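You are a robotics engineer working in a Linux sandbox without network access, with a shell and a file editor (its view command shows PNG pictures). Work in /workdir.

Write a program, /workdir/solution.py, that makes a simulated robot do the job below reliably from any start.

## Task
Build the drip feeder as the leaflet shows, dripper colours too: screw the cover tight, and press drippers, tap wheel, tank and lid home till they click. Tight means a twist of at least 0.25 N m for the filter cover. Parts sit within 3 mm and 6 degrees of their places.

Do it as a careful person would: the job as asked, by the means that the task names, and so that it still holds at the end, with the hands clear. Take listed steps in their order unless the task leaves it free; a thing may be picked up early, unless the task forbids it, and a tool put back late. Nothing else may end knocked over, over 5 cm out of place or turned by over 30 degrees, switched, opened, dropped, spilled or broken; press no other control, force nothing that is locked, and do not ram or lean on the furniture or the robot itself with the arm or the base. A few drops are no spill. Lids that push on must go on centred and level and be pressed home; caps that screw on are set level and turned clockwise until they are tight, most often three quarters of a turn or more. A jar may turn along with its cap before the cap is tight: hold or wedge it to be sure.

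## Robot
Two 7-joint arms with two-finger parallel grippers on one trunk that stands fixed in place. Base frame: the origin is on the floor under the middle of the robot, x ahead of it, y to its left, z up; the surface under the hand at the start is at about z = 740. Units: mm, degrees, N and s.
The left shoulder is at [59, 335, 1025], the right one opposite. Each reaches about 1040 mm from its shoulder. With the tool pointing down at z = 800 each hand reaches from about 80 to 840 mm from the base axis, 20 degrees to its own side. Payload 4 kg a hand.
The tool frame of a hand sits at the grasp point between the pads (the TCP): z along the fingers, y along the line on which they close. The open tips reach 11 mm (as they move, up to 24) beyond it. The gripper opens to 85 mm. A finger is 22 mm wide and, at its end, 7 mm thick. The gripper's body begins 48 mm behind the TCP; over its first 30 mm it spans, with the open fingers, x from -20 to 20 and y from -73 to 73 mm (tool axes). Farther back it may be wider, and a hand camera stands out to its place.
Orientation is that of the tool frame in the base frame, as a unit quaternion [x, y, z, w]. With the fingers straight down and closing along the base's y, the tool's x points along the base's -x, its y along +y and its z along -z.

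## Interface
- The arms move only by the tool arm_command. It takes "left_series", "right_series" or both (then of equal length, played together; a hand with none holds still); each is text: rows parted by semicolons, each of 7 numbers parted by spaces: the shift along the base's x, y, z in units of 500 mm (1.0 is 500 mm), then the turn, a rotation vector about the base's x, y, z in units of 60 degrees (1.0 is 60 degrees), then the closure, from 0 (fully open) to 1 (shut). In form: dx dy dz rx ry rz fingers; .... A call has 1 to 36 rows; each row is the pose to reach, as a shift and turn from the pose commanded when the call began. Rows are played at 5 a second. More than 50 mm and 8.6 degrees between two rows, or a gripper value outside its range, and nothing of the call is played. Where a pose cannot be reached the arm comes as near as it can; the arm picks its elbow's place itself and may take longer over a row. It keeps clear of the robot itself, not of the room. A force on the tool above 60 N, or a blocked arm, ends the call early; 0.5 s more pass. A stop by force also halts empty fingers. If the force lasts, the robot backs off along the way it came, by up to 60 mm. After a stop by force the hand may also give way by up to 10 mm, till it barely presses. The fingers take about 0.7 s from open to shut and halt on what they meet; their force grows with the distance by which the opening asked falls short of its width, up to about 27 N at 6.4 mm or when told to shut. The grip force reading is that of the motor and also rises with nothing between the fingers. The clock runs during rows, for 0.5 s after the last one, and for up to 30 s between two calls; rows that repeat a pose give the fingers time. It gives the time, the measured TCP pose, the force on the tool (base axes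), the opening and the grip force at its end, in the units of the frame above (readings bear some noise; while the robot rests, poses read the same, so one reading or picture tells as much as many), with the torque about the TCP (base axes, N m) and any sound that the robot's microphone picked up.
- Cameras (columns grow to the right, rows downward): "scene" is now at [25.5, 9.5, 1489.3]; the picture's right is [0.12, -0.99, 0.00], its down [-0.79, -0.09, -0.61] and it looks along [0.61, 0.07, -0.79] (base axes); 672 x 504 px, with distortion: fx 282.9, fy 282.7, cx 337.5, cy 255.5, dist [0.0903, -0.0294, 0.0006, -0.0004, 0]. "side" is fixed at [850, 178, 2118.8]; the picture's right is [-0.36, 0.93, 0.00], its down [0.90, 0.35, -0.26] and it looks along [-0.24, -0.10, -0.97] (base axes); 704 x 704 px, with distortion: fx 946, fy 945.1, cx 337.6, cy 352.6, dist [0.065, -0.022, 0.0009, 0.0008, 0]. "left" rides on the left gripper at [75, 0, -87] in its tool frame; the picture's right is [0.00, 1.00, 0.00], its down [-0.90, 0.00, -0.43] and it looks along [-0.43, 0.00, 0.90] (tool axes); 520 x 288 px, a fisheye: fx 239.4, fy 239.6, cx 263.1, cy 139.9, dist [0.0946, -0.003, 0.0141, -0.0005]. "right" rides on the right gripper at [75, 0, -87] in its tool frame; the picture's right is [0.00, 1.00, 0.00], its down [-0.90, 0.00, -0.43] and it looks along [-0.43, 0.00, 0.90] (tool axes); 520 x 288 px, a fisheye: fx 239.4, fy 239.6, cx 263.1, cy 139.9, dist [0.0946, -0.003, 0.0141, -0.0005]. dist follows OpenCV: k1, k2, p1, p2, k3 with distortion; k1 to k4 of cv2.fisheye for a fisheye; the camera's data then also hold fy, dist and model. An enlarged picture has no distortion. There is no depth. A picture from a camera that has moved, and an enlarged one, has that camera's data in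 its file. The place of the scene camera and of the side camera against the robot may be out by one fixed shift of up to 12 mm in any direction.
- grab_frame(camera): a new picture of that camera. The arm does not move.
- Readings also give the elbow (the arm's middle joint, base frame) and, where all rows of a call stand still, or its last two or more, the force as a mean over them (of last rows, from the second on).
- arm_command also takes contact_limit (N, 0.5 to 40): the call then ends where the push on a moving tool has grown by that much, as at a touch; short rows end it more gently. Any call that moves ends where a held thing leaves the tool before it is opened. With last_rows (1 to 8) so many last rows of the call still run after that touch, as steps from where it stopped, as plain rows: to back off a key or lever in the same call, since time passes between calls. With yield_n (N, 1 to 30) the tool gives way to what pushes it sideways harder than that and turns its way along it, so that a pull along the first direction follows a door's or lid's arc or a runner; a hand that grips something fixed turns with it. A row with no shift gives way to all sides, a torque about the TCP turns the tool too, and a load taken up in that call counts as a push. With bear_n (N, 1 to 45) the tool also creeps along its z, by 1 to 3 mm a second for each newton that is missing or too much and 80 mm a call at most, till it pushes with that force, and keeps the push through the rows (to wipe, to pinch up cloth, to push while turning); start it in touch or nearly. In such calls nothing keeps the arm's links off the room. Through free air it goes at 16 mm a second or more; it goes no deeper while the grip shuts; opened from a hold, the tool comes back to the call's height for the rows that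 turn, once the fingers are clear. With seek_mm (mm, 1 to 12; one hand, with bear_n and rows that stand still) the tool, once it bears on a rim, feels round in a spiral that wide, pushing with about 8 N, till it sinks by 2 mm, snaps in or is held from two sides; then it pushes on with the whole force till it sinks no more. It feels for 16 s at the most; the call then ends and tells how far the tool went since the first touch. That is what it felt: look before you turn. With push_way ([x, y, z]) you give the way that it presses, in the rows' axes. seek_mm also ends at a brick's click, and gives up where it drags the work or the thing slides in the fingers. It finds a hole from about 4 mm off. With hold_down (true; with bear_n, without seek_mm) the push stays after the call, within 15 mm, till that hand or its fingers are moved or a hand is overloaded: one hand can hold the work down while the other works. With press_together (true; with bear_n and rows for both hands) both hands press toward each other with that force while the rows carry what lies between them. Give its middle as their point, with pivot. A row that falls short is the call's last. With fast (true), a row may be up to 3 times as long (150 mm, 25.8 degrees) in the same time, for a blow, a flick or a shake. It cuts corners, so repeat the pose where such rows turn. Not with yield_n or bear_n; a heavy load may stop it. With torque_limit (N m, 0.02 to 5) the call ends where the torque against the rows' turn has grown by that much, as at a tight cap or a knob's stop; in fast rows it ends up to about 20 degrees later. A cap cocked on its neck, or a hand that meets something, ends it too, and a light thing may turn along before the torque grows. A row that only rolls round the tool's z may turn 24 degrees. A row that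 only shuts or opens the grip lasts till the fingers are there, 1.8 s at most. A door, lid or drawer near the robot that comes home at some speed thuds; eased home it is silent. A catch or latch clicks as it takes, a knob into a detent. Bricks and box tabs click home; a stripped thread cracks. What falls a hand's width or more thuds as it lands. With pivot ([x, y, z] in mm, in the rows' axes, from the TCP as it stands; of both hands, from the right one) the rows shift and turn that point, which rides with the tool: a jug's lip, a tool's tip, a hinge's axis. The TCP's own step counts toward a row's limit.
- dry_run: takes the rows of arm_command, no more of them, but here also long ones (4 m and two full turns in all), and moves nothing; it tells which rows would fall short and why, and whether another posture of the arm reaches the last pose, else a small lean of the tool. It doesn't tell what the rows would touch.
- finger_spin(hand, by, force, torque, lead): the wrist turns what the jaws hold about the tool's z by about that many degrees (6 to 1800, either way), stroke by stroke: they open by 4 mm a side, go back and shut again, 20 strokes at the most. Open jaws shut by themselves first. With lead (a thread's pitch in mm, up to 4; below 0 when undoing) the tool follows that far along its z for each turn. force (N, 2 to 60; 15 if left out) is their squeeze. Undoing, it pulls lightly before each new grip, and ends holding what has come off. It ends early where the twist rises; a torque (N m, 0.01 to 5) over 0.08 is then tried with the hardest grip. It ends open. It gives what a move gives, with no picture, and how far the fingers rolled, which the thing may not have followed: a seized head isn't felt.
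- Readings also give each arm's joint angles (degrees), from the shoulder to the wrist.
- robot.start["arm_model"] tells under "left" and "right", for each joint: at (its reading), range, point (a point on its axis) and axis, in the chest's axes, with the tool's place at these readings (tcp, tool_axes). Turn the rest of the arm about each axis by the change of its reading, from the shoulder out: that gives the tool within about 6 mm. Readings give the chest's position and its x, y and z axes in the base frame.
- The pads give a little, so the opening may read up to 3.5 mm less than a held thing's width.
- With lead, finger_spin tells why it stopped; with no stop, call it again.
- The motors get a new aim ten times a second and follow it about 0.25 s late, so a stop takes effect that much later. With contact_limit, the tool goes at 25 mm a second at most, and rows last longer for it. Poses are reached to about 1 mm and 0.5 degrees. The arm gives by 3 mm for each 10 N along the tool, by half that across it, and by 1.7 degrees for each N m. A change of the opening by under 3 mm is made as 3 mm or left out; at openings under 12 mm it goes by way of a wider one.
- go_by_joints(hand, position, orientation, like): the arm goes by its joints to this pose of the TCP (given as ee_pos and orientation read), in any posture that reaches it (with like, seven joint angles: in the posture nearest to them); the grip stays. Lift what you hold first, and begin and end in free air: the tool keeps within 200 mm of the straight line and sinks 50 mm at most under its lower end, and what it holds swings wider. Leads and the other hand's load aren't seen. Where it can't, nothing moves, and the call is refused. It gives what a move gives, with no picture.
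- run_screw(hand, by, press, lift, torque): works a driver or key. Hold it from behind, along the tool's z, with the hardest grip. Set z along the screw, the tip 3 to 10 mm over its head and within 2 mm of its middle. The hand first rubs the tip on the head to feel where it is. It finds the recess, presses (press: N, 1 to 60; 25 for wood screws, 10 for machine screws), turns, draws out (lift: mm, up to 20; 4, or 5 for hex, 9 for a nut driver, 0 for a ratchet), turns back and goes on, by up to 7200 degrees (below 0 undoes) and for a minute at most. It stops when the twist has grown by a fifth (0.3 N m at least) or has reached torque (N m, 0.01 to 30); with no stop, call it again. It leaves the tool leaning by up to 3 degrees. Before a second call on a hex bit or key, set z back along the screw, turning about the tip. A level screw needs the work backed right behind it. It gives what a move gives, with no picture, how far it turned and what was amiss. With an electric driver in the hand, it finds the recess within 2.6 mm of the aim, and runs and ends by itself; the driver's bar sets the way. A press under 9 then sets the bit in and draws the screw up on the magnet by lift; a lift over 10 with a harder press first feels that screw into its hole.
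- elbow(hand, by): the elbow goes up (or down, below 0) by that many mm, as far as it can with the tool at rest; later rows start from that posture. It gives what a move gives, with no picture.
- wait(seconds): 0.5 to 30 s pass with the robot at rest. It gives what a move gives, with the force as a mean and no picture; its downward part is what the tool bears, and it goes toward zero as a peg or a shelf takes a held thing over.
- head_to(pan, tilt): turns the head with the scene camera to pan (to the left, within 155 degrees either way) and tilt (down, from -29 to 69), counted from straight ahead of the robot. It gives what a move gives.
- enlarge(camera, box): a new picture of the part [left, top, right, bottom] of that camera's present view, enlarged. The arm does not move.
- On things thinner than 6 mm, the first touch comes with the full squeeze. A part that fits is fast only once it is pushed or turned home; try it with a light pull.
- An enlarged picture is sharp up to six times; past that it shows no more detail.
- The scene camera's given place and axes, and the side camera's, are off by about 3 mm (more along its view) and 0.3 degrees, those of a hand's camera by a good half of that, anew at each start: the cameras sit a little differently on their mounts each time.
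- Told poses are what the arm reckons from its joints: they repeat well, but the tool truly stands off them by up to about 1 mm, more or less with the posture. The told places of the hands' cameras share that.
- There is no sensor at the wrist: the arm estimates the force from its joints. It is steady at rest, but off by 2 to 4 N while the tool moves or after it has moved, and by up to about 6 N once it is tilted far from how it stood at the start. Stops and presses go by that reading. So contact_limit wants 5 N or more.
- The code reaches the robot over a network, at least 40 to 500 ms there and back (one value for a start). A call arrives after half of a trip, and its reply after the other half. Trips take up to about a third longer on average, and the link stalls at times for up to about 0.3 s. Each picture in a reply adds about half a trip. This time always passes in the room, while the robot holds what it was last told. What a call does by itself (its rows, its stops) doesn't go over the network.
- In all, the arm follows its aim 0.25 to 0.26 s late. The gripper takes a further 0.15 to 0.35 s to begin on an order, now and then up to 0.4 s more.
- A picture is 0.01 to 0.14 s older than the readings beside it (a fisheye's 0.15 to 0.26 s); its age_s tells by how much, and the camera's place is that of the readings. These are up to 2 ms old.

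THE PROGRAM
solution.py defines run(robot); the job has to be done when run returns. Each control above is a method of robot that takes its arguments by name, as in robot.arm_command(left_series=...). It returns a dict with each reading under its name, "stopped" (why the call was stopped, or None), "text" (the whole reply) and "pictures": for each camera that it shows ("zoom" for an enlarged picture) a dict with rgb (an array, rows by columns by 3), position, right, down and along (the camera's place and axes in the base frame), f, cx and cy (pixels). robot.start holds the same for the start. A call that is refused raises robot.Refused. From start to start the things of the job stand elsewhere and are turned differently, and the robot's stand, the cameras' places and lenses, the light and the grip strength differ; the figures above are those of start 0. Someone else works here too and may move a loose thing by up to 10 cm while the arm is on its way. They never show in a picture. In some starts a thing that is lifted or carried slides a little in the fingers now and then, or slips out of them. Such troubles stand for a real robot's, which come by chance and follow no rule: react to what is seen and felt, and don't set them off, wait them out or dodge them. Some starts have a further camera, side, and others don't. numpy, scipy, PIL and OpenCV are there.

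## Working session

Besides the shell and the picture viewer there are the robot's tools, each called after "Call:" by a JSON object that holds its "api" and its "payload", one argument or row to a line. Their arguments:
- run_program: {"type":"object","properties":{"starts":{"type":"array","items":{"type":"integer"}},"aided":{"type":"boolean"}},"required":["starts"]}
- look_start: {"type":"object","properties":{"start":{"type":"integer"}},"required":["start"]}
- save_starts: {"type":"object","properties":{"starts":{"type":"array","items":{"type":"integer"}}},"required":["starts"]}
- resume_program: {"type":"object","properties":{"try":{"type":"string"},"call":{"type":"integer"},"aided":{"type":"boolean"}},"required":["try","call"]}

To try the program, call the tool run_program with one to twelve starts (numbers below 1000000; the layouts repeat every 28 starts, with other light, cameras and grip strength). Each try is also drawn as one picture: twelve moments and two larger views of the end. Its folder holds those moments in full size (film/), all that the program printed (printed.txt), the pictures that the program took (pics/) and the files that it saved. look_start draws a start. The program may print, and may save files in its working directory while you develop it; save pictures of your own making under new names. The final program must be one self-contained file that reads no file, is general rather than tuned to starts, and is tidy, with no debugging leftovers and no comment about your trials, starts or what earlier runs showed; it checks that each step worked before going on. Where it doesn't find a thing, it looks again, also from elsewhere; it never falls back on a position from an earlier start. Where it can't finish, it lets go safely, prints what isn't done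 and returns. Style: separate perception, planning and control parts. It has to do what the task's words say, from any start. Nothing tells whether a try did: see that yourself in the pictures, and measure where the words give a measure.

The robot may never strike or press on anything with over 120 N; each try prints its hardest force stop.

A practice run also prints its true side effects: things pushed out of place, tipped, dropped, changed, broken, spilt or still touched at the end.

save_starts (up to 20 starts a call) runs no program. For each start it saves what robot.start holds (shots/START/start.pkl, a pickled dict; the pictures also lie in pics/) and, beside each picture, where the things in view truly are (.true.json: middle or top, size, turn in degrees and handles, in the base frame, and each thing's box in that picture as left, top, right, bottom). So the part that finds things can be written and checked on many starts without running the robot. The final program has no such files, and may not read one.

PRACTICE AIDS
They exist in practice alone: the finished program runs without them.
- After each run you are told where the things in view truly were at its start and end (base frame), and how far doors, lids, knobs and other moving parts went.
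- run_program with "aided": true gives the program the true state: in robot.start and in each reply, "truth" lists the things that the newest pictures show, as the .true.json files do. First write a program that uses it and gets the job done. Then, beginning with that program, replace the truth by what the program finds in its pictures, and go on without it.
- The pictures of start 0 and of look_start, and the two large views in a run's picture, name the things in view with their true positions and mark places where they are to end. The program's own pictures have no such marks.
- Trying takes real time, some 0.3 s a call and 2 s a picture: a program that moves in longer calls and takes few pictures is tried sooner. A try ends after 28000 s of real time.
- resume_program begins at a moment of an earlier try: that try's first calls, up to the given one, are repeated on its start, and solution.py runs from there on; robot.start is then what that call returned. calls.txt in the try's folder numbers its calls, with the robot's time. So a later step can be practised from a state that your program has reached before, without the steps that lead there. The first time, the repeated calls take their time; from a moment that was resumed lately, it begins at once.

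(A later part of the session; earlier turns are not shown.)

```bash
cd /workdir && sed -n 330,542p src/b_models.py
```

```text
class Feeder(Fixture):
    """The feeder's base; z = 0 under the middle of its plate, the row of holes towards -x."""
    colour = "black"
    PLATE = ((-75, -130, 0), (75, 130, 8.3))
    MANIFOLD = ((-55, -120, 8), (-25, 120, 36))
    HOLES = [(-40, 100 - 40 * i, 36) for i in range(6)]
    RODS = (   # (from, to, radius, paint): two pipes, the tap's post, its spindle and the filter bowl
        ((35, -48, 18), (35, 19, 18), 6, "white"), ((-25, -60, 18), (23, -60, 18), 6, "white"),
        ((35, -60, 8), (35, -60, 40), 12, "black"), ((35, -60, 40), (35, -60, 50), 4, "hollow"),
        ((35, 45, 8), (35, 45, 60), 26.1, "hollow"))
    RIMS = (((35, -60, 40), 12), ((35, -60, 50), 3), ((35, 45, 60), 26.1), ((35, 45, 60), 21.9))

    def solids(self):
        rods = [(*self.frame.to_world([start, end]), radius) for start, end, radius, _ in self.RODS]
        cylinders = [Cylinder((a + b) / 2, unit(b - a), norm(b - a) / 2, radius) for a, b, radius in rods]
        return [self.box(self.PLATE), *cylinders, self.box(self.MANIFOLD)]

    def patches(self, eye):
        paints = "black", *(rod[3] for rod in self.RODS), "white"
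        return [(solid.corners(), paint) for solid, paint in zip(self.solids(), paints)]

    def outline(self, eye):
        rounds = [(hole, 4.45) for hole in self.HOLES] + list(self.RIMS)
        curves = [circle(self.frame.to_world(centre), UP, radius, int(12 + radius)) for centre, radius in rounds]
        for start, end, radius, _ in self.RODS:
            curves += limbs(*self.frame.to_world([start, end]), (radius, radius), eye, 5)
        curves += self.box(self.PLATE).edges(12) + self.box(self.MANIFOLD).edges(8)
        return unhidden(*join(curves), eye, self.solids())


class Leaflet(Fixture):
    """The leaflet on its stand; the origin is the middle of the sheet's lower edge."""
    colour = "white"
    WIDTH, LENGTH, LEAN = 420.0, 297.0, 25.8

    @property
    def sheet(self):
        """Frame of the sheet: z runs up it, y to its left, x into it."""
        return Frame(self.frame.p, self.frame.R @ turn(Y, self.LEAN))

    def face(self):
        return self.sheet.to_world([(0, side * self.WIDTH / 2, up * self.LENGTH)
                                    for side, up in ((1, 0), (-1, 0), (-1, 1), (1, 1))])

    def solids(self):
        half = self.WIDTH / 2
        return [Box(self.sheet, (-3, -half - 3, 0), (25, half + 3, self.LENGTH + 3)),
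                self.box(((75, -half, 0), (200, half, 150)))]

    def patches(self, eye):
        return [(self.face(), "white")]

    def outline(self, eye):
        face = self.face()
        return join([segment(a, b, 12) for a, b in zip(face, np.roll(face, 1, 0))])


@dataclass
class Assembly:
    """The feeder with the parts that are built into it, as seen around the point `centre`."""
    feeder: Feeder
    parts: list
    centre: np.ndarray

    def moved(self, motion):
        parts = [part.moved(motion) for part in self.parts]
        return Assembly(self.feeder.moved(motion), parts, motion.to_world(self.centre))

    def outline(self, eye):
        curves = [unhidden(*self.feeder.outline(eye), eye, solids_of(self.parts))]
        for part in self.parts:
            if part.shape not in (SCREEN, SEAL):
                points, stretches = part.outline(eye)
                others = self.feeder.solids() + solids_of(other for other in self.parts if other is not part)
                curves.append(unhidden(points[::3], 3 * stretches[::3], eye, others))
        return join(curves)


def unhidden(points, stretches, eye, solids):
    """The samples of an outline that none of the solids hides from the eye."""
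    shown = np.ones(len(points), bool)
    for solid in solids:
        enter, leave = solid.crossing(points, unit(eye - points), 0.25)
        shown &= np.maximum(enter, 1.5) >= np.minimum(leave, norm(eye - points))
    return points[shown], stretches[shown]


@dataclass
class Gripper:
    """The gripper at a pose and an opening."""
    tool: Frame
    opening: float

    @property
    def centre(self):
        return self.tool.p

    def moved(self, motion):
        return replace(self, tool=motion @ self.tool)

    @staticmethod
    def tip(opening):
        """How far the finger tips reach beyond the TCP."""
        return np.sqrt(57.1 ** 2 - (opening / 2 - 5.4) ** 2) - 32.6

    def solids(self):
        tip, inner = self.tip(self.opening), self.opening / 2
        finger = (((-11.5, inner - 0.5, tip - 39), (11.5, inner + 8.5, tip + 0.5)),
                  ((-14, inner + 5, tip - 60), (14, inner + 15, tip - 6)),
                  ((-20, inner - 2, -90), (20, inner + 40, tip - 39)))
        return [Box(Frame(self.tool.p, self.tool.R @ turn(UP, side)), *corners)
                for side in (0, 180) for corners in finger] + [Box(self.tool, (-22, -60, -110), (22, 60, -48))]

    def outline(self, eye):
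        """The edges of the pads that the hand's camera sees against the background."""
        tip, inner = self.tip(self.opening), self.opening / 2 + 0.27
        lines = (((-11, inner, tip - 26), (-11, inner, tip - 5)), ((-6, inner, tip), (6, inner, tip)),
                 ((10.2, inner + 1.5, tip - 0.6), (10.2, inner + 6, tip - 0.6)))
        return join([segment(*self.tool.to_world(vec(1, side, 1) * ends), spacing)
                     for side in (-1, 1) for ends, spacing in zip(lines, (1, 1, 0.3))])

    @classmethod
    def finger_spheres(cls, opening):
        """The fingers as (x, y, z, radius) in the tool frame."""
        tip, inner = cls.tip(opening), opening / 2
        pad = [(x, inner + y, tip - z, 2) for x in (-9, -4.5, 0, 4.5, 9) for y in (2, 5.3)
               for z in (2, 6.5, 12, 18, 26, 35) if abs(x) < 9 or z > 2]
        pad += [(x, inner + 3.7, tip - 3.7, 3.7) for x in (-7.3, 7.3)]
        back = [(x, inner + 10, tip - z, 4) for x in (-4, 4) for z in (10.5, 17, 24, 32)]
        knuckle = [(x, inner + y, tip - z, 8) for x in (-6, 6) for y, z in ((8, 46), (18, 48), (27, 48))]
        link = [(x, inner + 27 + share * (34 - inner), tip - 48 - share * 48, 11)
                for x in (-8, 8) for share in (0.35, 0.7, 1)]
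        one = np.array(pad + back + knuckle + link, float)
        return np.vstack([one, one * vec(1, -1, 1, 1)])

    @classmethod
    def spheres(cls, opening):
        return np.vstack([cls.finger_spheres(opening), cls.body_spheres()])

    @staticmethod
    def body_spheres():
        palm = [(0, y, z, 21) for y, z in ((-12, -68), (12, -68), (-25, -88), (25, -88))]
        wrist = [(0, 0, z, r) for z, r in ((-125, 43), (-155, 46), (-190, 50), (-230, 50), (-270, 52), (-310, 56))]
        box = [(-42, y, z, 17) for y in (-8, 8) for z in (-92, -116)]
        camera = [(82, y, -102, 23) for y in (-6, 6)] + [(62, y, -148, 29) for y in (-28, 0, 28)]
        return np.array(palm + wrist + box + camera, float)


def inset(corners, point):
    """How far a point lies inside an outline on the table."""
    return cv2.pointPolygonTest(corners.astype(np.float32), tuple(map(float, point[:2])), True)


@dataclass
class World:
    """What is known of the table."""
    table: np.ndarray   # the corners of its top
    board: Board
    feeder: Feeder
    leaflet: Leaflet
    heaps: list = field(default_factory=list)
    loose: list = field(default_factory=list)
    built: list = field(default_factory=list)
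    seats: list = field(default_factory=list)     # the parts still to be built in, each at its place
    shunned: list = field(default_factory=list)   # tool poses that have led to trouble

    def missing(self):
        """The kinds of the parts that are still needed and not known to lie anywhere."""
        return list((Counter(seat.kind for seat in self.seats) - Counter(part.kind for part in self.loose)).elements())

    def wanted(self):
        """The loose parts that the leaflet's next step takes."""
        return [part for part in self.loose if part.shape is self.seats[0].shape]

    def take_in(self, found):
        """Parts that were found replace those known so far; the ones not seen are kept."""
        known, self.loose = self.loose, list(found)
        for part in known:
            if part.kind in self.missing() and all(norm(part.centre - new.centre) > 20 for new in found):
                self.loose.append(part)

    def forget(self, part):
        self.loose = [other for other in self.loose if norm(other.centre - part.centre) > 1]

    def move_feeder(self, feeder):
        motion = feeder.frame @ self.feeder.frame.inverse()
        self.feeder = feeder
        for part in self.built + self.seats:
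            part.centre, part.spoke = motion.to_world(part.centre), motion.R @ part.spoke

    def floors(self):
        table = Box(Frame(vec(0, 0, TABLE_Z), np.eye(3)), (-2000, -2000, -500), (2000, 2000, 0))
        return [table] + self.board.solids() + self.feeder.solids() + solids_of(self.built)

    def solids(self, without=None):
        return self.floors() + self.leaflet.solids() + solids_of(part for part in self.loose if part is not without)

    def floor_under(self, points, margin):
        """Height of the highest floor that reaches `margin` past each point on all sides."""
        heights = np.full(len(points), TABLE_Z)
        low, high = points.min(0), points.max(0)
        for solid in self.floors()[1:]:
            if (solid.centre + solid.extent < low)[:2].any() or (solid.centre - solid.extent > high)[:2].any():
                continue
            depth = -solid.distance(points * vec(1, 1, 0) + UP * solid.centre[2])
            over = depth > min(margin, solid.extent[2] - 0.1)   # no point lies deeper than half the thickness
            heights[over] = np.maximum(heights[over], solid.centre[2] + solid.extent[2])
        return heights

    def drop_heights(self, part, centres, margin):
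        """How far the part would fall from each of these places."""
        points = (part.footing() - part.centre + centres[:, None]).reshape(-1, 3)
        return (points[:, 2] - self.floor_under(points, margin)).reshape(len(centres), -1).min(1)
```

```bash
cd /workdir && cat src/e2_grasps.py; cat tmp/dev.py; cat tmp/drop.py; cat tmp/resume6.py; cat tmp/lib.py
```

```text
# ----------------------------------------------------------------------------------------
# Planning: grasps
# ----------------------------------------------------------------------------------------

STANDOFF = 70.0     # how far back from a grasp the hand stops to look
HOVER = 22.0        # how far above its mate's rim a part is held to be lined up
FINGER_ROOM = 3.0   # how far each finger opens to let go
GRAZE = 2.0         # fingers that come down to a part need that much less room beneath them
GIVE = 0.8          # and fingers that press it home need that much more
ROOMS = ((8.0, 0.0), (5.0, 0.5), (2.8, 1.5))   # gaps for the open fingers beside a part, and their costs
AZIMUTHS = np.arange(0.0, 360.0, 10.0)


@dataclass(eq=False)
class Holds:
    """Ways to hold a part by its sides, all with the same lean of the tool from the part's axis."""
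    lean: float
    width: float
    middles: np.ndarray   # of the part, in the tool frame
    costs: np.ndarray

    def poses(self, part):
        """Tool places [hold, azimuth] and tool axes [azimuth], all round the part's axis."""
        R = np.array([*basis(part.axis), part.axis]).T @ turn(UP, AZIMUTHS) @ tool_axes(0.0, self.lean)
        return part.centre - (R @ self.middles.T).transpose(2, 0, 1), R

    def only(self, chosen):
        return replace(self, middles=self.middles[chosen], costs=self.costs[chosen])


@dataclass
class Grasp:
    """Which arm takes a part and where, how wide it opens for it, and where it takes it to."""
    arm: object
    part: Part
    tool: Frame
    width: float
    opening: float
    goal: Frame
    seat: Part   # None if the part is only laid out in the open
    cost: float

    @property
    def standoff(self):
        return self.tool.shifted(-STANDOFF * self.tool.R[:, 2])


@cache
def list_holds(shape):
    """Holds with enough of the pads on the part and nothing else of the gripper near it, best first."""
    groups = {}
    leans = (-55.0, -45.0, -35.0, -24.0, -12.0, 0.0, 10.0, 20.0, 32.0, 45.0, 57.0, 67.0, 77.0, 87.0)
    for (low, high, band_cost), lean in itertools.product(FITTINGS[shape].bands, leans):
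        width, axis = shape.width_at((low + high) / 2), turn(Y, -lean) @ -UP
        tip, spheres = Gripper.tip(width), Gripper.spheres(width + 4)
        for aside, depth in itertools.product((-7, -3.5, 0, 3.5, 7), (0.5, 2, 4, 6, 9, 13)):
            middle = vec(aside, 0, tip - depth) - axis * (low + high) / 2
            line = middle + np.linspace(low, high, 24)[:, None] * axis
            contact = np.clip(np.minimum(11 - np.abs(line[:, 0]), tip - line[:, 2]) / 4, 0, 1).mean() * (high - low)
            solids = Part(shape, "", middle, axis).solids()
            if contact > 3 and clearance(solids, np.zeros((1, 3)), np.eye(3)[None], spheres)[0] > 1.2:
                cost = band_cost + 3 * shortfall(contact, min(high - low, 14)) + abs(aside) / 14
                groups.setdefault((lean, width), []).append((middle, cost + max(lean / 60, -lean / 30)))
    holds = [Holds(*key, *map(np.array, zip(*group))) for key, group in groups.items()]
    return sorted(holds, key=lambda group: group.costs.min())


def list_pinches(part):
    """Poses in which level fingers close on two opposite spots of a part: (cost, pose, width), best first."""
    rims = np.array(part.hulls()).reshape(-1, 2, 24, 3)
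    points = np.vstack([(rims[:, 0] + share * (rims[:, 1] - rims[:, 0])).reshape(-1, 3)
                        for share in np.linspace(0, 1, 11)])
    pinches = []
    yaws = np.degrees(np.arctan2(part.axis[1], part.axis[0])) + np.arange(0.0, 360.0, 5.0)
    leans = 20.0, -20.0, 40.0, -40.0, 55.0, 68.0
    for yaw, lean in [*itertools.product(yaws, [0.0]), *itertools.product(yaws[::2], leans)]:
        R = tool_axes(yaw, lean)
        local = (points - part.centre) @ R
        by_its_faces = abs(R[:, 1] @ part.axis) > 0.999
        for aside, depth in itertools.product((0, -4, 4, -7, 7), (3, 5, 7.5) + (-6,) * int(by_its_faces)):
            between = local[(np.abs(local[:, 0] - aside) < 11) & (local[:, 2] < depth)]
            if not len(between):
                continue
            low, high = (between[np.abs(between[:, 1] - end) < 0.3].mean(0)
                         for end in (between[:, 1].min(), between[:, 1].max()))
            width, middle, skew = high[1] - low[1], (low + high) / 2, angle_between(high - low, Y)
            overlap = min(min(11 - abs(spot[0] - aside), depth - spot[2]) for spot in (low, high))
            if 10 < width < 72 and skew < 55 and overlap > 1:
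                cost = (skew / 10 + max(skew - 18, 0) / 4 + norm(middle[::2]) / 8 + 3 * shortfall(overlap, 5)
                        + abs(lean) / 40)
                place = part.centre + R @ vec(aside, middle[1], depth - Gripper.tip(width))
                pinches.append((cost, Frame(place, R), width))
    return sorted(pinches, key=lambda pinch: pinch[0])


def resting_cost(shape, axis):
    """How far a part that is let go with its axis like this is from resting in a handy way."""
    tilt = angle_between(axis, UP)
    lying = np.abs(tilt - 90) / 15
    if shape.long:
        return lying if shape.peg else np.minimum(lying, (90 - np.abs(tilt - 90)) / 5)
    return np.where(tilt < 65, tilt / 15, 5 + np.maximum(tilt - 90, 0) / 4)


class GraspPlanner:
    """Weighs the ways in which one arm can move one part: by room for the hand, posture and the way to go.

    With `close`, the hand is at the part already and is to turn only a little.
    """

    def __init__(self, world, arm, part, close=False):
        self.world, self.arm, self.part, self.close = world, arm, part, close
        self.solids = obstacles(world, arm.model, without=part)

    def finger_costs(self, p, R, width, room):
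        spheres = np.vstack([Gripper.finger_spheres(opening) for opening in (width, min(width + 2 * room, 85))])
        gaps, cloth = clearance(self.solids, p, R, spheres, 4.0), clearance(self.world.heaps, p, R, spheres, 8.0)
        return np.where(gaps > 0.7, 6 * shortfall(gaps, 3.5) ** 2 + np.minimum(3 * shortfall(cloth, 8), 9), np.inf)

    def hand_costs(self, p, R, back, first):
        """Costs of reaching these poses and those `back` from them, and the postures that it takes.

        `first` tells that they are the next poses that the arm goes to.
        """
        gaps, cloth = (np.minimum(*(clearance(solids, one, R, Gripper.body_spheres(), 20.0) for one in (p, p + back)))
                       for solids in (self.solids, self.world.heaps))
        costs = np.where(gaps > 6, 3 * shortfall(gaps, 20) ** 2 + np.minimum(2 * shortfall(cloth, 20), 9), np.inf)
        for pose in self.world.shunned:
            costs += 2.5 * (norm(p - pose.p) < 30) * (turn_between(R, pose.R) < 25)
        (joints, there), (_, before) = self.arm.model.postures(p, R), self.arm.model.postures(p + back, R)
        worst = np.maximum(there, before) + first * np.abs(joints - self.arm.joints).max(-1) / 200
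        if first and self.close:
            costs += turn_between(R, self.arm.tool.R) / 30
        return costs + worst.min(1), joints[np.arange(len(p)), worst.argmin(1)]

    def rate(self, p, R, back, width, rooms, first=False):
        """For tool places [hold, way] and axes [way]: costs, the best gaps for the fingers, and postures [way]."""
        hand, joints = self.hand_costs(p.mean(0), R, back, first)
        costs, gaps = np.full(p.shape[:2], np.inf), np.zeros(p.shape[:2])
        holds, ways = np.nonzero(np.isfinite(hand) & np.ones((len(p), 1), bool))
        for room, extra in rooms[::-1]:
            if len(holds):
                cost = hand[ways] + extra + self.finger_costs(p[holds, ways], R[ways], width, room)
                better = cost < costs[holds, ways]
                holds, ways = holds[better], ways[better]
                costs[holds, ways], gaps[holds, ways] = cost[better], room
        return costs, gaps, joints

    def rate_taking(self, p, R, width):
        costs, gaps, joints = self.rate(p + GRAZE * UP, R, -STANDOFF * R[:, :, 2], width, ROOMS, first=True)
        return costs, np.minimum(width + 2 * gaps, 85), joints

    def rate_leaving(self, p, R, rise, width, first=False):
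        costs, _, joints = self.rate(p, R, (rise + HOVER) * UP, width, [(FINGER_ROOM, 0.0)], first)
        return costs, joints

    def suits(self, R):
        """Which of these tool axes are worth weighing."""
        return turn_between(R, self.arm.tool.R) < 22 if self.close else R[..., 2, 2] < 0.2

    def fitting(self, bound):
        """The best grasp that brings the part to its seat in one go, if it costs under `bound`."""
        part, fitting, best = self.part, FITTINGS[self.part.shape], None
        seat = next(seat for seat in self.world.seats if seat.kind == part.kind)
        ends = [part, replace(part, axis=-part.axis)] if part.shape is SCREEN else [part]
        for holds, part in itertools.product(list_holds(seat.shape), ends):
            if holds.costs.min() >= bound:
                break
            holds = holds.only(holds.costs < bound)
            p, R = holds.poses(part)
            ways = self.suits(R)
            if not ways.any():
                continue
            p, R = p[:, ways], R[ways]
            taking, openings, joints = self.rate_taking(p, R, holds.width)
            taking += holds.costs[:, None]
            chosen = np.flatnonzero(taking.min(1) < bound)
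            if not len(chosen):
                continue
            goal_p, goal_R = holds.only(chosen).poses(seat)
            seating, goal_joints = self.rate_leaving(goal_p - GIVE * fitting.clicks * UP, goal_R, fitting.entry,
                                                     holds.width - 3 * fitting.soft)
            total = taking[chosen, :, None] + seating[:, None] + np.abs(joints[:, None] - goal_joints).max(-1) / 150
            h, a, b = np.unravel_index(total.argmin(), total.shape)
            if total[h, a, b] < bound:
                bound = total[h, a, b]
                best = Grasp(self.arm, part, Frame(p[chosen[h], a], R[a]), holds.width, openings[chosen[h], a],
                             Frame(goal_p[h, b], goal_R[b]), seat, bound)
        return best

    def seating(self, home, seat):
        """The best of the poses that `home` gives when turned round the seat, or None if none has room."""
        spins = turn(UP, AZIMUTHS)
        p, R = seat.centre + spins @ (home.p - seat.centre), spins @ home.R
        costs, _ = self.rate_leaving(p[None], R, FITTINGS[seat.shape].entry, self.arm.opening, first=True)
        return Frame(p[costs.argmin()], R[costs.argmin()]) if np.isfinite(costs.min()) else None

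    @cached_property
    def open_place(self):
        """The nearest spot on the bare table that has room all round and is in easy reach."""
        spots = [(x, y, TABLE_Z + 8) for x in range(360, 720, 15) for y in range(-480, 481, 15)]
        spots = np.array([spot for spot in spots if inset(self.world.table, spot) > 140], float)
        room = np.min([solid.distance(spots) for solid in self.solids[1:] + self.world.heaps], 0)
        reach = norm((spots - self.arm.model.shoulder)[:, :2])
        costs = 12 * shortfall(room, self.part.shape.half + 45) + np.abs(reach - 450) / 150
        return spots[(costs + norm(spots - self.part.centre) / 200).argmin()]

    def laying(self, tool, joints, width):
        """The best pose in which to let go of the part, held as by `tool`, in the open, and its cost."""
        load, place = self.part.moved(tool.inverse()), self.open_place
        tipped = np.array([tool_axes(0.0, lean) for lean in np.arange(-48.0, 73.0, 12.0)])
        resting = resting_cost(load.shape, tipped @ load.axis)
        best = None, np.inf
        for i in np.argsort(resting):
            if resting[i] < best[1]:
                rise = 1.5 - ((np.vstack(load.hulls()) - load.centre) @ tipped[i].T)[:, 2].min()
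                R = turn(UP, AZIMUTHS) @ tipped[i]
                p = vec(*place[:2], TABLE_Z + rise) - R @ load.centre
                p[:, 2] += max(1.5 - clearance(self.solids[:1], p[:1], R[:1], Gripper.finger_spheres(width))[0], 0)
                costs, postures = self.rate_leaving(p[None], R, 0, width)
                facing = R @ load.axis @ unit(self.arm.model.shoulder - place)
                costs = costs[0] + resting[i] + np.abs(joints - postures).max(-1) / 150 + 0.4 * (1 - facing)
                if costs.min() < best[1]:
                    best = Frame(p[costs.argmin()], R[costs.argmin()]), costs.min()
        return best

    def shifting(self, bound):
        """The best grasp that takes the part out into the open and lays it down there, if it costs under `bound`."""
        best = None
        for cost, tool, width in list_pinches(self.part):
            p, R = tool.p[None], tool.R[None]
            if cost + 1 >= bound:
                break
            if not self.suits(tool.R) or np.isinf(self.finger_costs(p + GRAZE * UP, R, width, ROOMS[-1][0])):
                continue
            taking, openings, joints = self.rate_taking(p[None], R, width)
            cost += taking[0, 0]
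            if cost + 1 < bound:
                goal, laying = self.laying(tool, joints[0], width)
                if cost + laying < bound:
                    bound = cost + laying
                    best = Grasp(self.arm, self.part, tool, width, openings[0, 0], goal, None, bound)
        return best


def pose_cost(world, arm, pose):
    """How hard it is for an empty hand to take a pose; infinite if it is out of reach or has no room."""
    return GraspPlanner(world, arm, None).hand_costs(pose.p[None], pose.R[None], 0 * UP, True)[0][0]


def plan_overlooks(world, arms, point, distance):
    """Arms and poses from which a hand's camera looks out and down at a point, the easiest first."""
    axes = [(tool_axes(180.0, -lean), lean / 12) for lean in (0.0, 12.0, 24.0, 40.0)]
    stops = [(arm, Frame(point - R @ vec(-20, 0, distance), R), extra) for arm in arms for R, extra in axes]
    return [stop[:2] for stop in sorted(stops, key=lambda stop: pose_cost(world, *stop[:2]) + stop[2])[:3]]


def plan_inspection(world, arm, point):
    """The best pose from which a hand's camera sees a point aslant."""
    R = turn(UP, AZIMUTHS) @ tool_axes(0.0, -25.0)
    p = point - 85 * R[:, :, 2]
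    costs, _ = GraspPlanner(world, arm, None).hand_costs(p, R, 0 * UP, True)
    return Frame(p[costs.argmin()], R[costs.argmin()])


def plan_screwing(world, arms, middle):
    """The best arm to screw down the cover with this middle, and its poses before and at it; or None."""
    R, best = turn(UP, AZIMUTHS) @ tool_axes(0.0), (np.inf, None)
    place = middle + (Gripper.tip(2 * COVER.radius) - 14) * UP
    for arm, lean in itertools.product(arms, (0.0, 12.0)):
        leaning = turn(unit(cross(place - arm.model.shoulder, UP)), lean)
        before = place + leaning @ UP * 55
        planner = GraspPlanner(world, arm, None)
        costs = lean / 6 + sum(planner.hand_costs(np.tile(p, (len(R), 1)), axes, 0 * UP, True)[0]
                               for p, axes in ((place, R), (before, leaning @ R)))
        if costs.min() < best[0]:
            best = costs.min(), (arm, Frame(before, leaning @ R[costs.argmin()]), Frame(place, R[costs.argmin()]))
    return best[1]


def plan_next_grasp(world, arms, patience):
    """The best grasp towards the next step of the leaflet, or None.

    A part goes straight to its seat if that is easy, and else into the open first.
    `patience` tells how often that has been done in vain.
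    """
    planners = [GraspPlanner(world, arm, part) for part in world.wanted() for arm in arms]
    for way, bound in ((GraspPlanner.fitting, 8.5 + 3 * patience), (GraspPlanner.shifting, 12),
                       (GraspPlanner.fitting, 25), (GraspPlanner.shifting, 35)):
        best = None
        for planner in planners:
            best = way(planner, best.cost if best else bound) or best
        if best:
            return best
    return None

# ---- dev helpers
import builtins,json,time,pickle,traceback
_log=open('log.txt','w')
np.set_printoptions(precision=1,suppress=True,linewidth=200)
def note(*a): builtins.print(*[round(x,2) if isinstance(x,float) else x for x in a],file=_log,flush=True)
def print(*a):
    note('PRINT',*a)
    if not a[0].startswith('Setback'): builtins.print(*a)
_S=dict(n=0,calls=0,link=None,views=[])
_call=Link.call
def _dev_call(self,name,**k):
    _S['link']=self; _S['calls']+=1
    try: r=_call(self,name,**k)
    except Trouble as e: note('  REFUSED',e); raise
    if name in('enlarge','grab_frame','head_to'): return r
    if name=='dry_run':
        if 'fall short' in r['text']: note('  dry',r['text'][:300].replace('\n',' '))
        return r
    hands=[h for h in('left','right') if h+'_series' in k or k.get('hand')==h]
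    extra=[l for l in r['text'].split('\n') if l.strip() and not l.startswith(('left_','right_','chest','head','time','left j','right j','truth'))]
    opts={a:b for a,b in k.items() if not a.endswith('series') and a not in('hand','position','orientation','like')}
    for h in hands or ['right']:
        rows=k[h+'_series'].count(';')+1 if h+'_series' in k else name
        note(f"  #{_S['calls']} t{r['time']:.0f} {h[0]} {rows}",*[f'{a}={b}' for a,b in opts.items()],'p',vec(*r[h+'_ee_pos']),'F',vec(*r[h+'_wrist_force']),'Tz',r[h+'_torque'][2],'o',r[h+'_opening'],'g',r[h+'_grasp_force'],*(['STOP',r['stopped']] if r['stopped'] else []),*extra)
    return r
Link.call=_dev_call
def _save(view,tag,things=(),blockers=(),**data):
    n=_S['n']; _S['n']+=1
    im=np.clip((view.rgb[:,:,::-1]/255.)**.8*255,0,255).astype(np.uint8).copy()
    for t in things:
        if t is None: continue
        for p in view.project(unhidden(*t.outline(view.eye),view.eye,blockers)[0]): cv2.circle(im,tuple(np.round(p*16).astype(int)),14,(255,0,255),-1,cv2.LINE_AA,4)
    cv2.putText(im,f'{n} {tag}',(4,22),0,.75,(0,255,255),2)
    cv2.imwrite(f'd{n:03d}.jpg',im)
    def plain(x):
        if isinstance(x,Part): return ('Part',x.shape.name,x.colour,x.centre,x.axis,x.spoke,x.score)
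        if isinstance(x,Gripper): return ('Gripper',x.tool.p,x.tool.R,x.opening)
        if isinstance(x,Fixture): return (type(x).__name__,x.frame.p,x.frame.R,x.score)
        if isinstance(x,World): return ('World',plain(x.board),plain(x.feeder),plain(x.leaflet),[(h.origin,h.cell,h.outline_distance.astype(np.float32)) for h in x.heaps],plain(x.loose),plain(x.built),x.table)
        if isinstance(x,list): return [plain(y) for y in x]
        if isinstance(x,Shape): return ('Shape',x.name)
        return x
    pickle.dump(dict(tag=tag,png=cv2.imencode('.png',view.rgb)[1],p=view.frame.p,R=view.frame.R,focal=view.focal,middle=view.middle,truth=_S['link'].readings.get('truth'),**{k:plain(x) for k,x in data.items()}),open(f'd{n:03d}.pkl','wb'))
    return n
def _true(part):
    T=[t for t in _S['link'].readings.get('truth') or [] if t['name']==part.name]
    if not T: return ''
    t=min(T,key=lambda t:norm(part.centre-t['centre'])); return f"err {part.centre-t['centre']} tilt {t['tilt']}/{angle_between(part.axis,UP):.0f}"
def _hook(name,after):
    owner,_,attr=name.rpartition('.')
    if (attr not in globals()) if not owner else not hasattr(globals()[owner],attr): return
    f=getattr(globals()[owner],attr) if owner else globals()[attr]
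    def g(*a,**k):
        t=time.process_time(); r=f(*a,**k); after(r,time.process_time()-t,*a,**k); return r
    setattr(globals()[owner],attr,g) if owner else globals().__setitem__(attr,g)
def _h(r,t,view,world,part,gripper):
    n=_save(view,'again',[r],gripper.solids(),world=world,part=part,gripper=gripper)
    note(f' d{n} again',part.name,*(('moved',r.centre-part.centre,'ax',r.axis.round(2).tolist(),'s',r.score,_true(r)) if r else ('NONE',_true(part))))
_hook('find_again',_h)
def _h(r,t,view,gripper,part):
    n=_save(view,'held',[r],gripper.solids(),part=part,gripper=gripper)
    note(f' d{n} held',*(('slid',(r.centre-part.centre)@gripper.tool.R,'swung',rotvec(align(part.axis,r.axis))@gripper.tool.R,'s',r.score,_true(r)) if r else ('NONE',_true(part))))
_hook('fit_held',_h)
def _h(r,t,view,world,wanted,hidden):
    n=_save(view,'survey',r,world=world,wanted=[(s.name,c) for s,c in wanted])
    note(f' d{n} survey {len(r)}/{len(wanted)} {t:.0f}s',[round(p.score*100) for p in r])
_hook('find_loose',_h)
def _h(g,t,*a):
    if g is None: return note('== NO GRASP',f'{t:.1f}s')
    note(f'== {g.part.name} {"fit" if g.seat else "SHIFT"} {g.arm.name} c{g.cost:.1f} at',g.part.centre,'ax',g.part.axis@g.tool.R,'mid',g.tool.to_local(g.part.centre),'open',g.opening,'z',g.tool.R[:,2],'gz',g.goal.R[:,2],f'{t:.1f}s')
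_hook('plan_next_grasp',_h)
_hook('find_fixtures',lambda r,t,v: note('fixtures',r.board.score,r.feeder.score,r.leaflet.score,r.table.round().tolist()))
_hook('read_colour_order',lambda r,t,*a: note('colours',r))
_hook('Workcell.get_bearings',lambda r,t,b: note('prepared head',b.head.correction,'feeder',b.world.feeder.centre,b.world.feeder.score,'board',b.world.board.centre,'cams',*[a.camera.correction for a in b.arms]))
_fe=fit_edges
def fit_edges(*a,**k):
    r=_S['fit']=_fe(*a,**k); return r
def _h(r,t,view,world,point,blockers,slack):
    f=_S['fit']; n=_save(view,'mate',[f.thing],blockers,world=world,point=point,gripper=_S['arm'].gripper,held=[_S['arm'].held] if _S['arm'].load else [])
    note(f' d{n} mate',r and (f.thing.centre-point,round(float(rotvec(r.frame.R@world.feeder.frame.R.T)[2]),1)),'hit',round(f.hit),'sup',f.support)
_hook('fit_feeder',_h)
def _h(r,t,view,part,blockers):
    f=_S['fit']; n=_save(view,'upright',[f.thing],blockers,part=part,gripper=_S['arm'].gripper)
    note(f' d{n} upright',part.name,r and r.centre-part.centre,'hit',round(f.hit),'sup',f.support,_true(f.thing))
_hook('fit_upright',_h)
def _h(r,t,view,part,blockers):
    n=_save(view,'seated',[r],blockers,part=part,gripper=_S['arm'].gripper)
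    note(f' d{n} seated',part.name,*((r.centre-part.centre,'lean',angle_between(r.axis,UP),_true(r)) if r else ('NONE',_true(part))))
_hook('fit_seated',_h)
_play=Arm.play
def _dev_play(self,*a,**k): _S['arm']=self; return _play(self,*a,**k)
Arm.play=_dev_play
_hook('Builder.insert',lambda r,t,b,arm,home,f: note(' inserted',r,arm.tool.p-home.p))
_wp=PathPlanner.waypoints
def _dev_wp(self,*a): note('  WAYPOINTS'); return _wp(self,*a)
PathPlanner.waypoints=_dev_wp
_run=run
def run(robot):
    try: _run(robot)
    except Exception: note(traceback.format_exc()); builtins.print('DEV CRASH')
    note('END cpu',time.process_time(),'t',_S['link'].readings['time'],'calls',_S['calls'])
# probe: let parts fall at a random row of their carry
_inst=Builder.install
_D=dict(rng=None,armed=False,done=set())
def _install(self,grasp):
    if _D['rng'] is None: _D['rng']=np.random.default_rng(int(abs(self.world.feeder.centre[:2].sum())*1000))
    key=(grasp.seat.name,len(self.world.built))
    _D['armed']=key not in _D['done'] and _D['rng'].random()<(0.17 if grasp.seat.shape is DRIPPER else 0.5)
    _D['done'].add(key)
    try: _inst(self,grasp)
    finally: _D['armed']=False
Builder.install=_install
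_pl=Arm.play
def _dplay(self,poses,**o):
    if _D['armed'] and self.load:
        _D['armed']=False
        k=int(_D['rng'].integers(2,len(poses)-1)); name=self.load.name; opening=self.opening
        _pl(self,poses[:k])
        note('PRINT DROP',name,self.held.centre.round())
        self.release(opening+8); self.link.call('wait',seconds=1)
        raise Trouble(f"dropped")
    return _pl(self,poses,**o)
Arm.play=_dplay
# probe: resume with the drippers already built
_run0=run
_gb=Workcell.get_bearings
_W=World.missing
def _missing(self):
    if len(self.seats)==12: self.built,self.seats=self.seats[:6],self.seats[6:]
    return _W(self)
World.missing=_missing
class _R:
    def __init__(s,r):
        s._r=r; s.start=dict(r.start); s.start['pictures']={c:r.grab_frame(camera=c)['pictures'][c] for c in('left','right')}
    def __getattr__(s,n): return getattr(s._r,n)
_li=Link.__init__
def _init(self,robot): _li(self,robot); self.clicks=6
Link.__init__=_init
def run(robot): _run0(_R(robot))
import sys; sys.path.insert(0,'/workdir/tmp')
exec(compile(''.join(open(f).read() for f in sorted(__import__('glob').glob('/workdir/src/*.py'))),'/workdir/tmp/all.py','exec'))
open('/workdir/tmp/all.py','w').write(''.join(open(f).read() for f in sorted(__import__('glob').glob('/workdir/src/*.py'))))
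from data import *; from mont import mont
import time
np.set_printoptions(precision=2,suppress=True,linewidth=170)
def draw(view,things,blockers=(),im=None,z=1):
    if im is None:
        im=np.clip((view.rgb[:,:,::-1]/255.)**.8*255,0,255).astype(np.uint8)
        im=cv2.resize(im,None,fx=z,fy=z,interpolation=cv2.INTER_CUBIC)
    for t in things:
        px=view.project(unhidden(*t.outline(view.eye),view.eye,blockers)[0])
        for p in px: cv2.circle(im,tuple(np.round(((p+.5)*z-.5)*16).astype(int)),16,(255,0,255),-1,cv2.LINE_AA,4)
    return im
def tool_of(e,side): return Frame(vec(*e['read'][side+'_ee_pos']),Rotation.from_quat(e['read'][side+'_orientation']).as_matrix())
def views(run):
    idx=json.load(open(f'/workdir/runs/{run}/index.json'))
    for i,e in enumerate(idx):
        e['view']=View(cv2.imread(f'/workdir/runs/{run}/v{i:03d}.png')[:,:,::-1].copy(),Frame(vec(*e['p']),np.array(e['R'])),e['focal'],vec(*e['middle'])) if 'rgb' not in e else None
    return idx
def truth0(s):
    T={}
    for c in ('side','scene'):
        for t in json.load(open(f'/workdir/shots/{s%28}/pics/000_{c}.true.json'))['things']: T[t['name'],tuple(t.get('centre',()))]=t
    return list(T.values())
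STARTS=[0,4,7,8,13,14,16,21]
import pickle,glob
SH={s.name:s for s in SEARCH_ORDER}
def table_of(c): return c[:2]+np.array([(-410,-755),(390,-755),(390,755),(-410,755)],float)
def unplain(x):
    if isinstance(x,tuple) and x and isinstance(x[0],str):
        k=x[0]
        if k=='Part': return Part(SH[x[1]],*x[2:])
        if k=='Gripper': return Gripper(Frame(x[1],x[2]),x[3])
        if k in('Board','Feeder','Leaflet'): return globals()[k](Frame(x[1],x[2]),x[3])
        if k=='World': return World(x[7] if len(x)>7 else table_of(x[1][1]),unplain(x[1]),unplain(x[2]),unplain(x[3]),[Heap(*h) for h in x[4]],unplain(x[5]),unplain(x[6]))
        if k=='Shape': return SH[x[1]]
    if isinstance(x,list) and x and isinstance(x[0],tuple): return [unplain(y) for y in x]
    return x
def dump(f):
    d=pickle.load(open(f if f.startswith(('/','runs')) else f'/workdir/runs/{f}.pkl','rb'))
    d={k:unplain(v) for k,v in d.items()}
    d['view']=View(cv2.imdecode(d['png'],1),Frame(d['p'],d['R']),d['focal'],d['middle']); d['file']=f
    if 'world' in d and 'part' in d:
        m=[p for p in d['world'].loose if norm(p.centre-d['part'].centre)<1e-6]
        if m: d['part']=m[0]
    return d
def dumps(pat,tag):
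    for f in sorted(glob.glob(f'runs/{pat}/d*.pkl')):
        if pickle.load(open(f,'rb'))['tag']==tag: yield dump(f)
def true_of(d,part):
    T=[t for t in d['truth'] or [] if t['name']==part.name]
    return min(T,key=lambda t:norm(part.centre-t['centre'])) if T else None
```

```bash
cd /workdir && ls runs/033_start314 | tail -30; grep -n "PRINT\|survey\|==" runs/033_start314/log.txt | tail -50; echo; grep -n "PRINT\|survey\|==" runs/033_start320/log.txt | tail -50
```

```text
d168.jpg
d168.pkl
d169.jpg
d169.pkl
d170.jpg
d170.pkl
d171.jpg
d171.pkl
d172.jpg
d172.pkl
d173.jpg
d173.pkl
d174.jpg
d174.pkl
d175.jpg
d175.pkl
d176.jpg
d176.pkl
d177.jpg
d177.pkl
d178.jpg
d178.pkl
d179.jpg
d179.pkl
film
film.png
log.txt
pics
printed.txt
solution.py
524:PRINT Setback: the tank lid is not found, or not within reach.
526: d141 survey 0/1 0s []
529: d142 survey 0/1 0s []
531: d143 survey 0/1 0s []
535: d144 survey 0/1 0s []
539: d145 survey 0/1 0s []
542: d146 survey 0/1 0s []
544: d147 survey 0/1 0s []
547: d148 survey 0/1 0s []
549: d149 survey 0/1 0s []
552: d150 survey 0/1 0s []
554: d151 survey 0/1 0s []
557: d152 survey 0/1 0s []
559: d153 survey 0/1 0s []
560:== NO GRASP 0.0s
561:== NO GRASP 0.0s
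562:PRINT Setback: the tank lid is not found, or not within reach.
564: d154 survey 0/1 0s []
567: d155 survey 0/1 0s []
569: d156 survey 0/1 0s []
573: d157 survey 0/1 0s []
577: d158 survey 0/1 0s []
580: d159 survey 0/1 0s []
582: d160 survey 0/1 0s []
585: d161 survey 0/1 0s []
587: d162 survey 0/1 0s []
590: d163 survey 0/1 0s []
592: d164 survey 0/1 0s []
595: d165 survey 0/1 0s []
597: d166 survey 0/1 0s []
598:== NO GRASP 0.0s
599:== NO GRASP 0.0s
600:PRINT Setback: the tank lid is not found, or not within reach.
602: d167 survey 0/1 0s []
605: d168 survey 0/1 0s []
607: d169 survey 0/1 0s []
611: d170 survey 0/1 0s []
613: d171 survey 0/1 0s []
616: d172 survey 0/1 0s []
618: d173 survey 0/1 0s []
621: d174 survey 0/1 0s []
623: d175 survey 0/1 0s []
626: d176 survey 0/1 0s []
628: d177 survey 0/1 0s []
631: d178 survey 0/1 0s []
633: d179 survey 0/1 0s []
634:== NO GRASP 0.0s
635:== NO GRASP 0.0s
636:PRINT Setback: the tank lid is not found, or not within reach.
638:PRINT Not done: tank lid.

531:PRINT Setback: the tank lid is not found, or not within reach.
533: d151 survey 0/1 0s []
536: d152 survey 0/1 0s []
541: d153 survey 0/1 0s []
545: d154 survey 0/1 0s []
547: d155 survey 0/1 0s []
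550: d156 survey 0/1 1s []
552: d157 survey 0/1 0s []
555: d158 survey 0/1 0s []
557: d159 survey 0/1 0s []
560: d160 survey 0/1 0s []
562: d161 survey 0/1 0s []
565: d162 survey 0/1 0s []
567: d163 survey 0/1 0s []
568:== NO GRASP 0.0s
569:== NO GRASP 0.0s
570:PRINT Setback: the tank lid is not found, or not within reach.
572: d164 survey 0/1 0s []
575: d165 survey 0/1 0s []
580: d166 survey 0/1 0s []
584: d167 survey 0/1 0s []
586: d168 survey 0/1 0s []
589: d169 survey 0/1 1s []
591: d170 survey 0/1 0s []
594: d171 survey 0/1 0s []
596: d172 survey 0/1 0s []
599: d173 survey 0/1 0s []
601: d174 survey 0/1 0s []
604: d175 survey 0/1 0s []
606: d176 survey 0/1 0s []
607:== NO GRASP 0.0s
608:== NO GRASP 0.0s
609:PRINT Setback: the tank lid is not found, or not within reach.
611: d177 survey 0/1 0s []
614: d178 survey 0/1 0s []
618: d179 survey 0/1 0s []
622: d180 survey 0/1 0s []
624: d181 survey 0/1 0s []
627: d182 survey 0/1 1s []
629: d183 survey 0/1 0s []
632: d184 survey 0/1 0s []
634: d185 survey 0/1 0s []
637: d186 survey 0/1 0s []
639: d187 survey 0/1 0s []
642: d188 survey 0/1 0s []
644: d189 survey 0/1 0s []
645:== NO GRASP 0.0s
646:== NO GRASP 0.0s
647:PRINT Setback: the tank lid is not found, or not within reach.
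649:PRINT Not done: tank lid.
```

```bash
cd /workdir && grep -n "PRINT\|survey\|==\|again" runs/033_start317/log.txt | cut -c1-210 | head -120
```

```text
10: d0 survey 11/12 30s [77, 75, 89, 88, 86, 82, 81, 78, 70, 78, 78]
13: d1 survey 0/1 6s []
15: d2 survey 0/1 5s []
18: d3 survey 0/1 5s []
20: d4 survey 0/1 6s []
24: d5 survey 0/1 6s []
26: d6 survey 0/1 6s []
30: d7 survey 0/1 5s []
32: d8 survey 0/1 3s []
35: d9 survey 0/1 3s []
37: d10 survey 0/1 1s []
40: d11 survey 0/1 3s []
42: d12 survey 0/1 3s []
44:== green dripper fit left c4.1 at [ 427.4 -125.5  750.1] ax [ 0.9  0.  -0.4] mid [-7.  -0.  22.3] open 36.5 z [ 0.4  0.  -0.9] gz [-0.3 -0.9 -0.4] 3.8s
48: d13 again green dripper moved [-1.3  1.6 -0.6] ax [-1.0, -0.06, -0.0] s 0.86 err [-1.9  0.1 -0.5] tilt 90/90
70:== red dripper fit right c4.4 at [341.8 -46.8 750.1] ax [ 0.9  0.  -0.4] mid [-7.  -0.  22.3] open 36.5 z [-0.1 -0.4 -0.9] gz [ 0.9 -0.  -0.4] 3.6s
73: d20 again red dripper moved [ 1.4  0.3 -0.4] ax [0.24, 0.97, -0.0] s 0.81 err [ 0.2 -1.5 -1.3] tilt 90/90
95:== red dripper fit right c4.7 at [ 622.  -374.   750.1] ax [ 0.9  0.  -0.4] mid [-7.   0.  22.3] open 36.5 z [-0.2 -0.3 -0.9] gz [-0.5  0.8 -0.4] 2.7s
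97: d27 again red dripper moved [-0.8  1.1 -0.3] ax [0.52, 0.86, -0.0] s 0.77 err [ 0.2 -0.9 -1.2] tilt 90/90
113:  #189 t352 r 8 bear_n=12 push_way=[0, 0, -1] seek_mm=4 p [526.4 -25.4 808.7] F [-2.2  1.3 -2.9] Tz -0.41 o 20.5 g 39.1 STOP stopped in row 8 (right hand): it sank and bears again, or is held from two sides
119:== blue dripper fit right c5.2 at [ 548.4 -154.4  760.1] ax [ 1.  -0.  -0.2] mid [-7.   0.  20.3] open 36.5 z [-0.  -0.2 -1. ] gz [ 1.  -0.  -0.2] 1.7s
121: d34 again blue dripper moved [ 0.9  0.5 -0.4] ax [0.16, 0.99, -0.0] s 0.81 err [ 0.4 -0.9 -0.3] tilt 90/90
145:== green dripper fit right c6.3 at [ 503.4 -356.6  750.1] ax [ 1.  -0.  -0.2] mid [-7.  -0.  22.3] open 36.5 z [ 0.2  0.2 -1. ] gz [ 0.9 -0.3 -0.2] 1.2s
149: d41 again green dripper moved [-0.9  2.6 -0.4] ax [-1.0, -0.06, -0.0] s 0.86 err [-0.5 -0.  -0.2] tilt 90/90
172:== blue dripper fit right c7.5 at [ 599.2 -291.8  760.2] ax [ 0.9  0.  -0.4] mid [-7.  -0.  23.8] open 26.1 z [-0.3 -0.3 -0.9] gz [ 0.   0.9 -0.4] 0.6s
175: d48 again blue dripper moved [ 0.1  0.7 -0.5] ax [0.66, 0.75, -0.0] s 0.74 err [ 0.3 -1.1 -0.4] tilt 90/90
183:PRINT DROP blue dripper [ 716. -369.  841.]
186:PRINT Setback: dropped.
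188: d49 survey 6/7 25s [81, 82, 78, 71, 82, 78]
190: d50 survey 0/1 7s []
192: d51 survey 0/1 7s []
195: d52 survey 0/1 8s []
197: d53 survey 0/1 8s []
200: d54 survey 0/1 7s []
202: d55 survey 1/1 7s [30]
203:== blue dripper fit right c3.9 at [ 640.4 -367.3  752.6] ax [ 0.7  0.  -0.7] mid [-7.  -0.  20.3] open 36.5 z [-0.3  0.1 -1. ] gz [-0.2  0.7 -0.7] 1.9s
207: d56 again blue dripper moved [-0.   1.1 -0.6] ax [0.87, 0.09, 0.49] s 0.83 err [-0.6 -1.2  0. ] tilt 60/61
229:== tap wheel fit right c0.5 at [ 640.3 -307.5  757. ] ax [-0.  0. -1.] mid [ 0.  -0.  17.8] open 48.0 z [ 0. -0. -1.] gz [ 0.  0. -1.] 0.8s
231: d63 again tap wheel moved [-0.6  1.6 -0.2] ax [-0.0, 0.0, 1.0] s 0.71 err [-0.3  0.1 -0.2] tilt 0/0
253:== filter screen SHIFT left c3.0 at [777.2 197.  754.9] ax [ 0.  1. -0.] mid [ 4.   0.  26.7] open 68.0 z [ 0.3 -0.  -0.9] gz [ 0.  0. -1.] 2.4s
256: d70 again filter screen NONE err [ 303.2 -104.   -21.1] tilt 0/90
257:PRINT Setback: the filter screen is not where it was.
259: d71 survey 4/5 22s [81, 70, 80, 78]
262: d72 survey 0/1 7s []
264: d73 survey 0/1 6s []
268: d74 survey 0/1 7s []
273: d75 survey 0/1 8s []
276: d76 survey 0/1 10s []
278: d77 survey 0/1 8s []
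282: d78 survey 0/1 6s []
284: d79 survey 0/1 3s []
287: d80 survey 0/1 3s []
289: d81 survey 1/1 7s [31]
290:== filter screen fit left c3.1 at [475.3 301.5 775.9] ax [ 0. -0. -1.] mid [-0.   0.  43.7] open 46.0 z [ 0. -0. -1.] gz [ 0.  0. -1.] 5.9s
292: d82 again filter screen moved [-1.6 -1.5  0.3] ax [0.0, -0.0, 1.0] s 0.72 err [-0.3 -1.   0.1] tilt 0/0
299:PRINT DROP filter screen [486. 274. 856.]
302:PRINT Setback: dropped.
304: d83 survey 4/5 21s [80, 70, 80, 78]
307: d84 survey 0/1 8s []
309: d85 survey 0/1 7s []
313: d86 survey 0/1 8s []
317: d87 survey 0/1 8s []
320: d88 survey 0/1 8s []
322: d89 survey 0/1 7s []
325: d90 survey 0/1 4s []
327: d91 survey 0/1 4s []
330: d92 survey 0/1 2s []
332: d93 survey 0/1 4s []
335: d94 survey 1/1 4s [39]
336:== filter screen fit right c4.2 at [ 503.4 -418.3  769.8] ax [ 0. -0. -1.] mid [-0.   0.  43.7] open 46.0 z [ 0.4 -0.2 -0.9] gz [ 0.  0. -1.] 5.3s
338: d95 again filter screen NONE err [  17.4 -694.3   -6.2] tilt 0/26
339:PRINT Setback: the filter screen is not where it was.
341: d96 survey 4/5 20s [82, 70, 81, 77]
344: d97 survey 0/1 7s []
346: d98 survey 0/1 7s []
350: d99 survey 0/1 7s []
352: d100 survey 0/1 7s []
355: d101 survey 0/1 8s []
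357: d102 survey 0/1 7s []
360: d103 survey 0/1 4s []
362: d104 survey 0/1 5s []
365: d105 survey 0/1 2s []
367: d106 survey 0/1 1s []
370: d107 survey 1/1 4s [50]
371:== filter screen fit right c3.5 at [ 504.8 -417.1  769.7] ax [ 0.  0. -1.] mid [-0.  -0.  43.7] open 46.0 z [ 0.2 -0.4 -0.9] gz [ 0.  0. -1.] 5.4s
373: d108 again filter screen NONE err [  18.8 -693.1   -6.3] tilt 0/26
374:PRINT Setback: the filter screen is not where it was.
376: d109 survey 4/5 23s [81, 70, 80, 78]
379: d110 survey 0/1 7s []
381: d111 survey 0/1 6s []
386: d112 survey 0/1 8s []
388: d113 survey 0/1 8s []
391: d114 survey 0/1 8s []
393: d115 survey 0/1 7s []
396: d116 survey 0/1 4s []
398: d117 survey 0/1 3s []
401: d118 survey 0/1 2s []
403: d119 survey 0/1 1s []
406: d120 survey 1/1 3s [37]
407:== filter screen fit right c3.8 at [ 505.1 -415.1  769.8] ax [-0. -0. -1.] mid [ 0.  -0.  43.7] open 46.0 z [ 0.3 -0.3 -0.9] gz [ 0.  0. -1.] 5.9s
409: d121 again filter screen NONE err [  19.1 -691.1   -6.2] tilt 0/26
410:PRINT Setback: the filter screen is not where it was.
412: d122 survey 4/5 21s [82, 70, 81, 77]
415: d123 survey 0/1 7s []
417: d124 survey 0/1 6s []
421: d125 survey 0/1 7s []
423: d126 survey 0/1 7s []
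426: d127 survey 0/1 8s []
428: d128 survey 0/1 7s []
431: d129 survey 0/1 6s []
433: d130 survey 0/1 4s []
436: d131 survey 0/1 2s []
438: d132 survey 0/1 1s []
441: d133 survey 1/1 3s [36]
442:== filter screen fit right c4.0 at [ 504.6 -416.2  769.8] ax [-0. -0. -1.] mid [ 0.  -0.  43.7] open 46.0 z [ 0.3 -0.3 -0.9] gz [ 0.  0. -1.] 4.5s
444: d134 again filter screen NONE err [  18.6 -692.2   -6.2] tilt 0/25
445:PRINT Setback: the filter screen is not where it was.
447: d135 survey 4/5 18s [83, 70, 82, 78]
450: d136 survey 0/1 7s []
452: d137 survey 0/1 6s []
```

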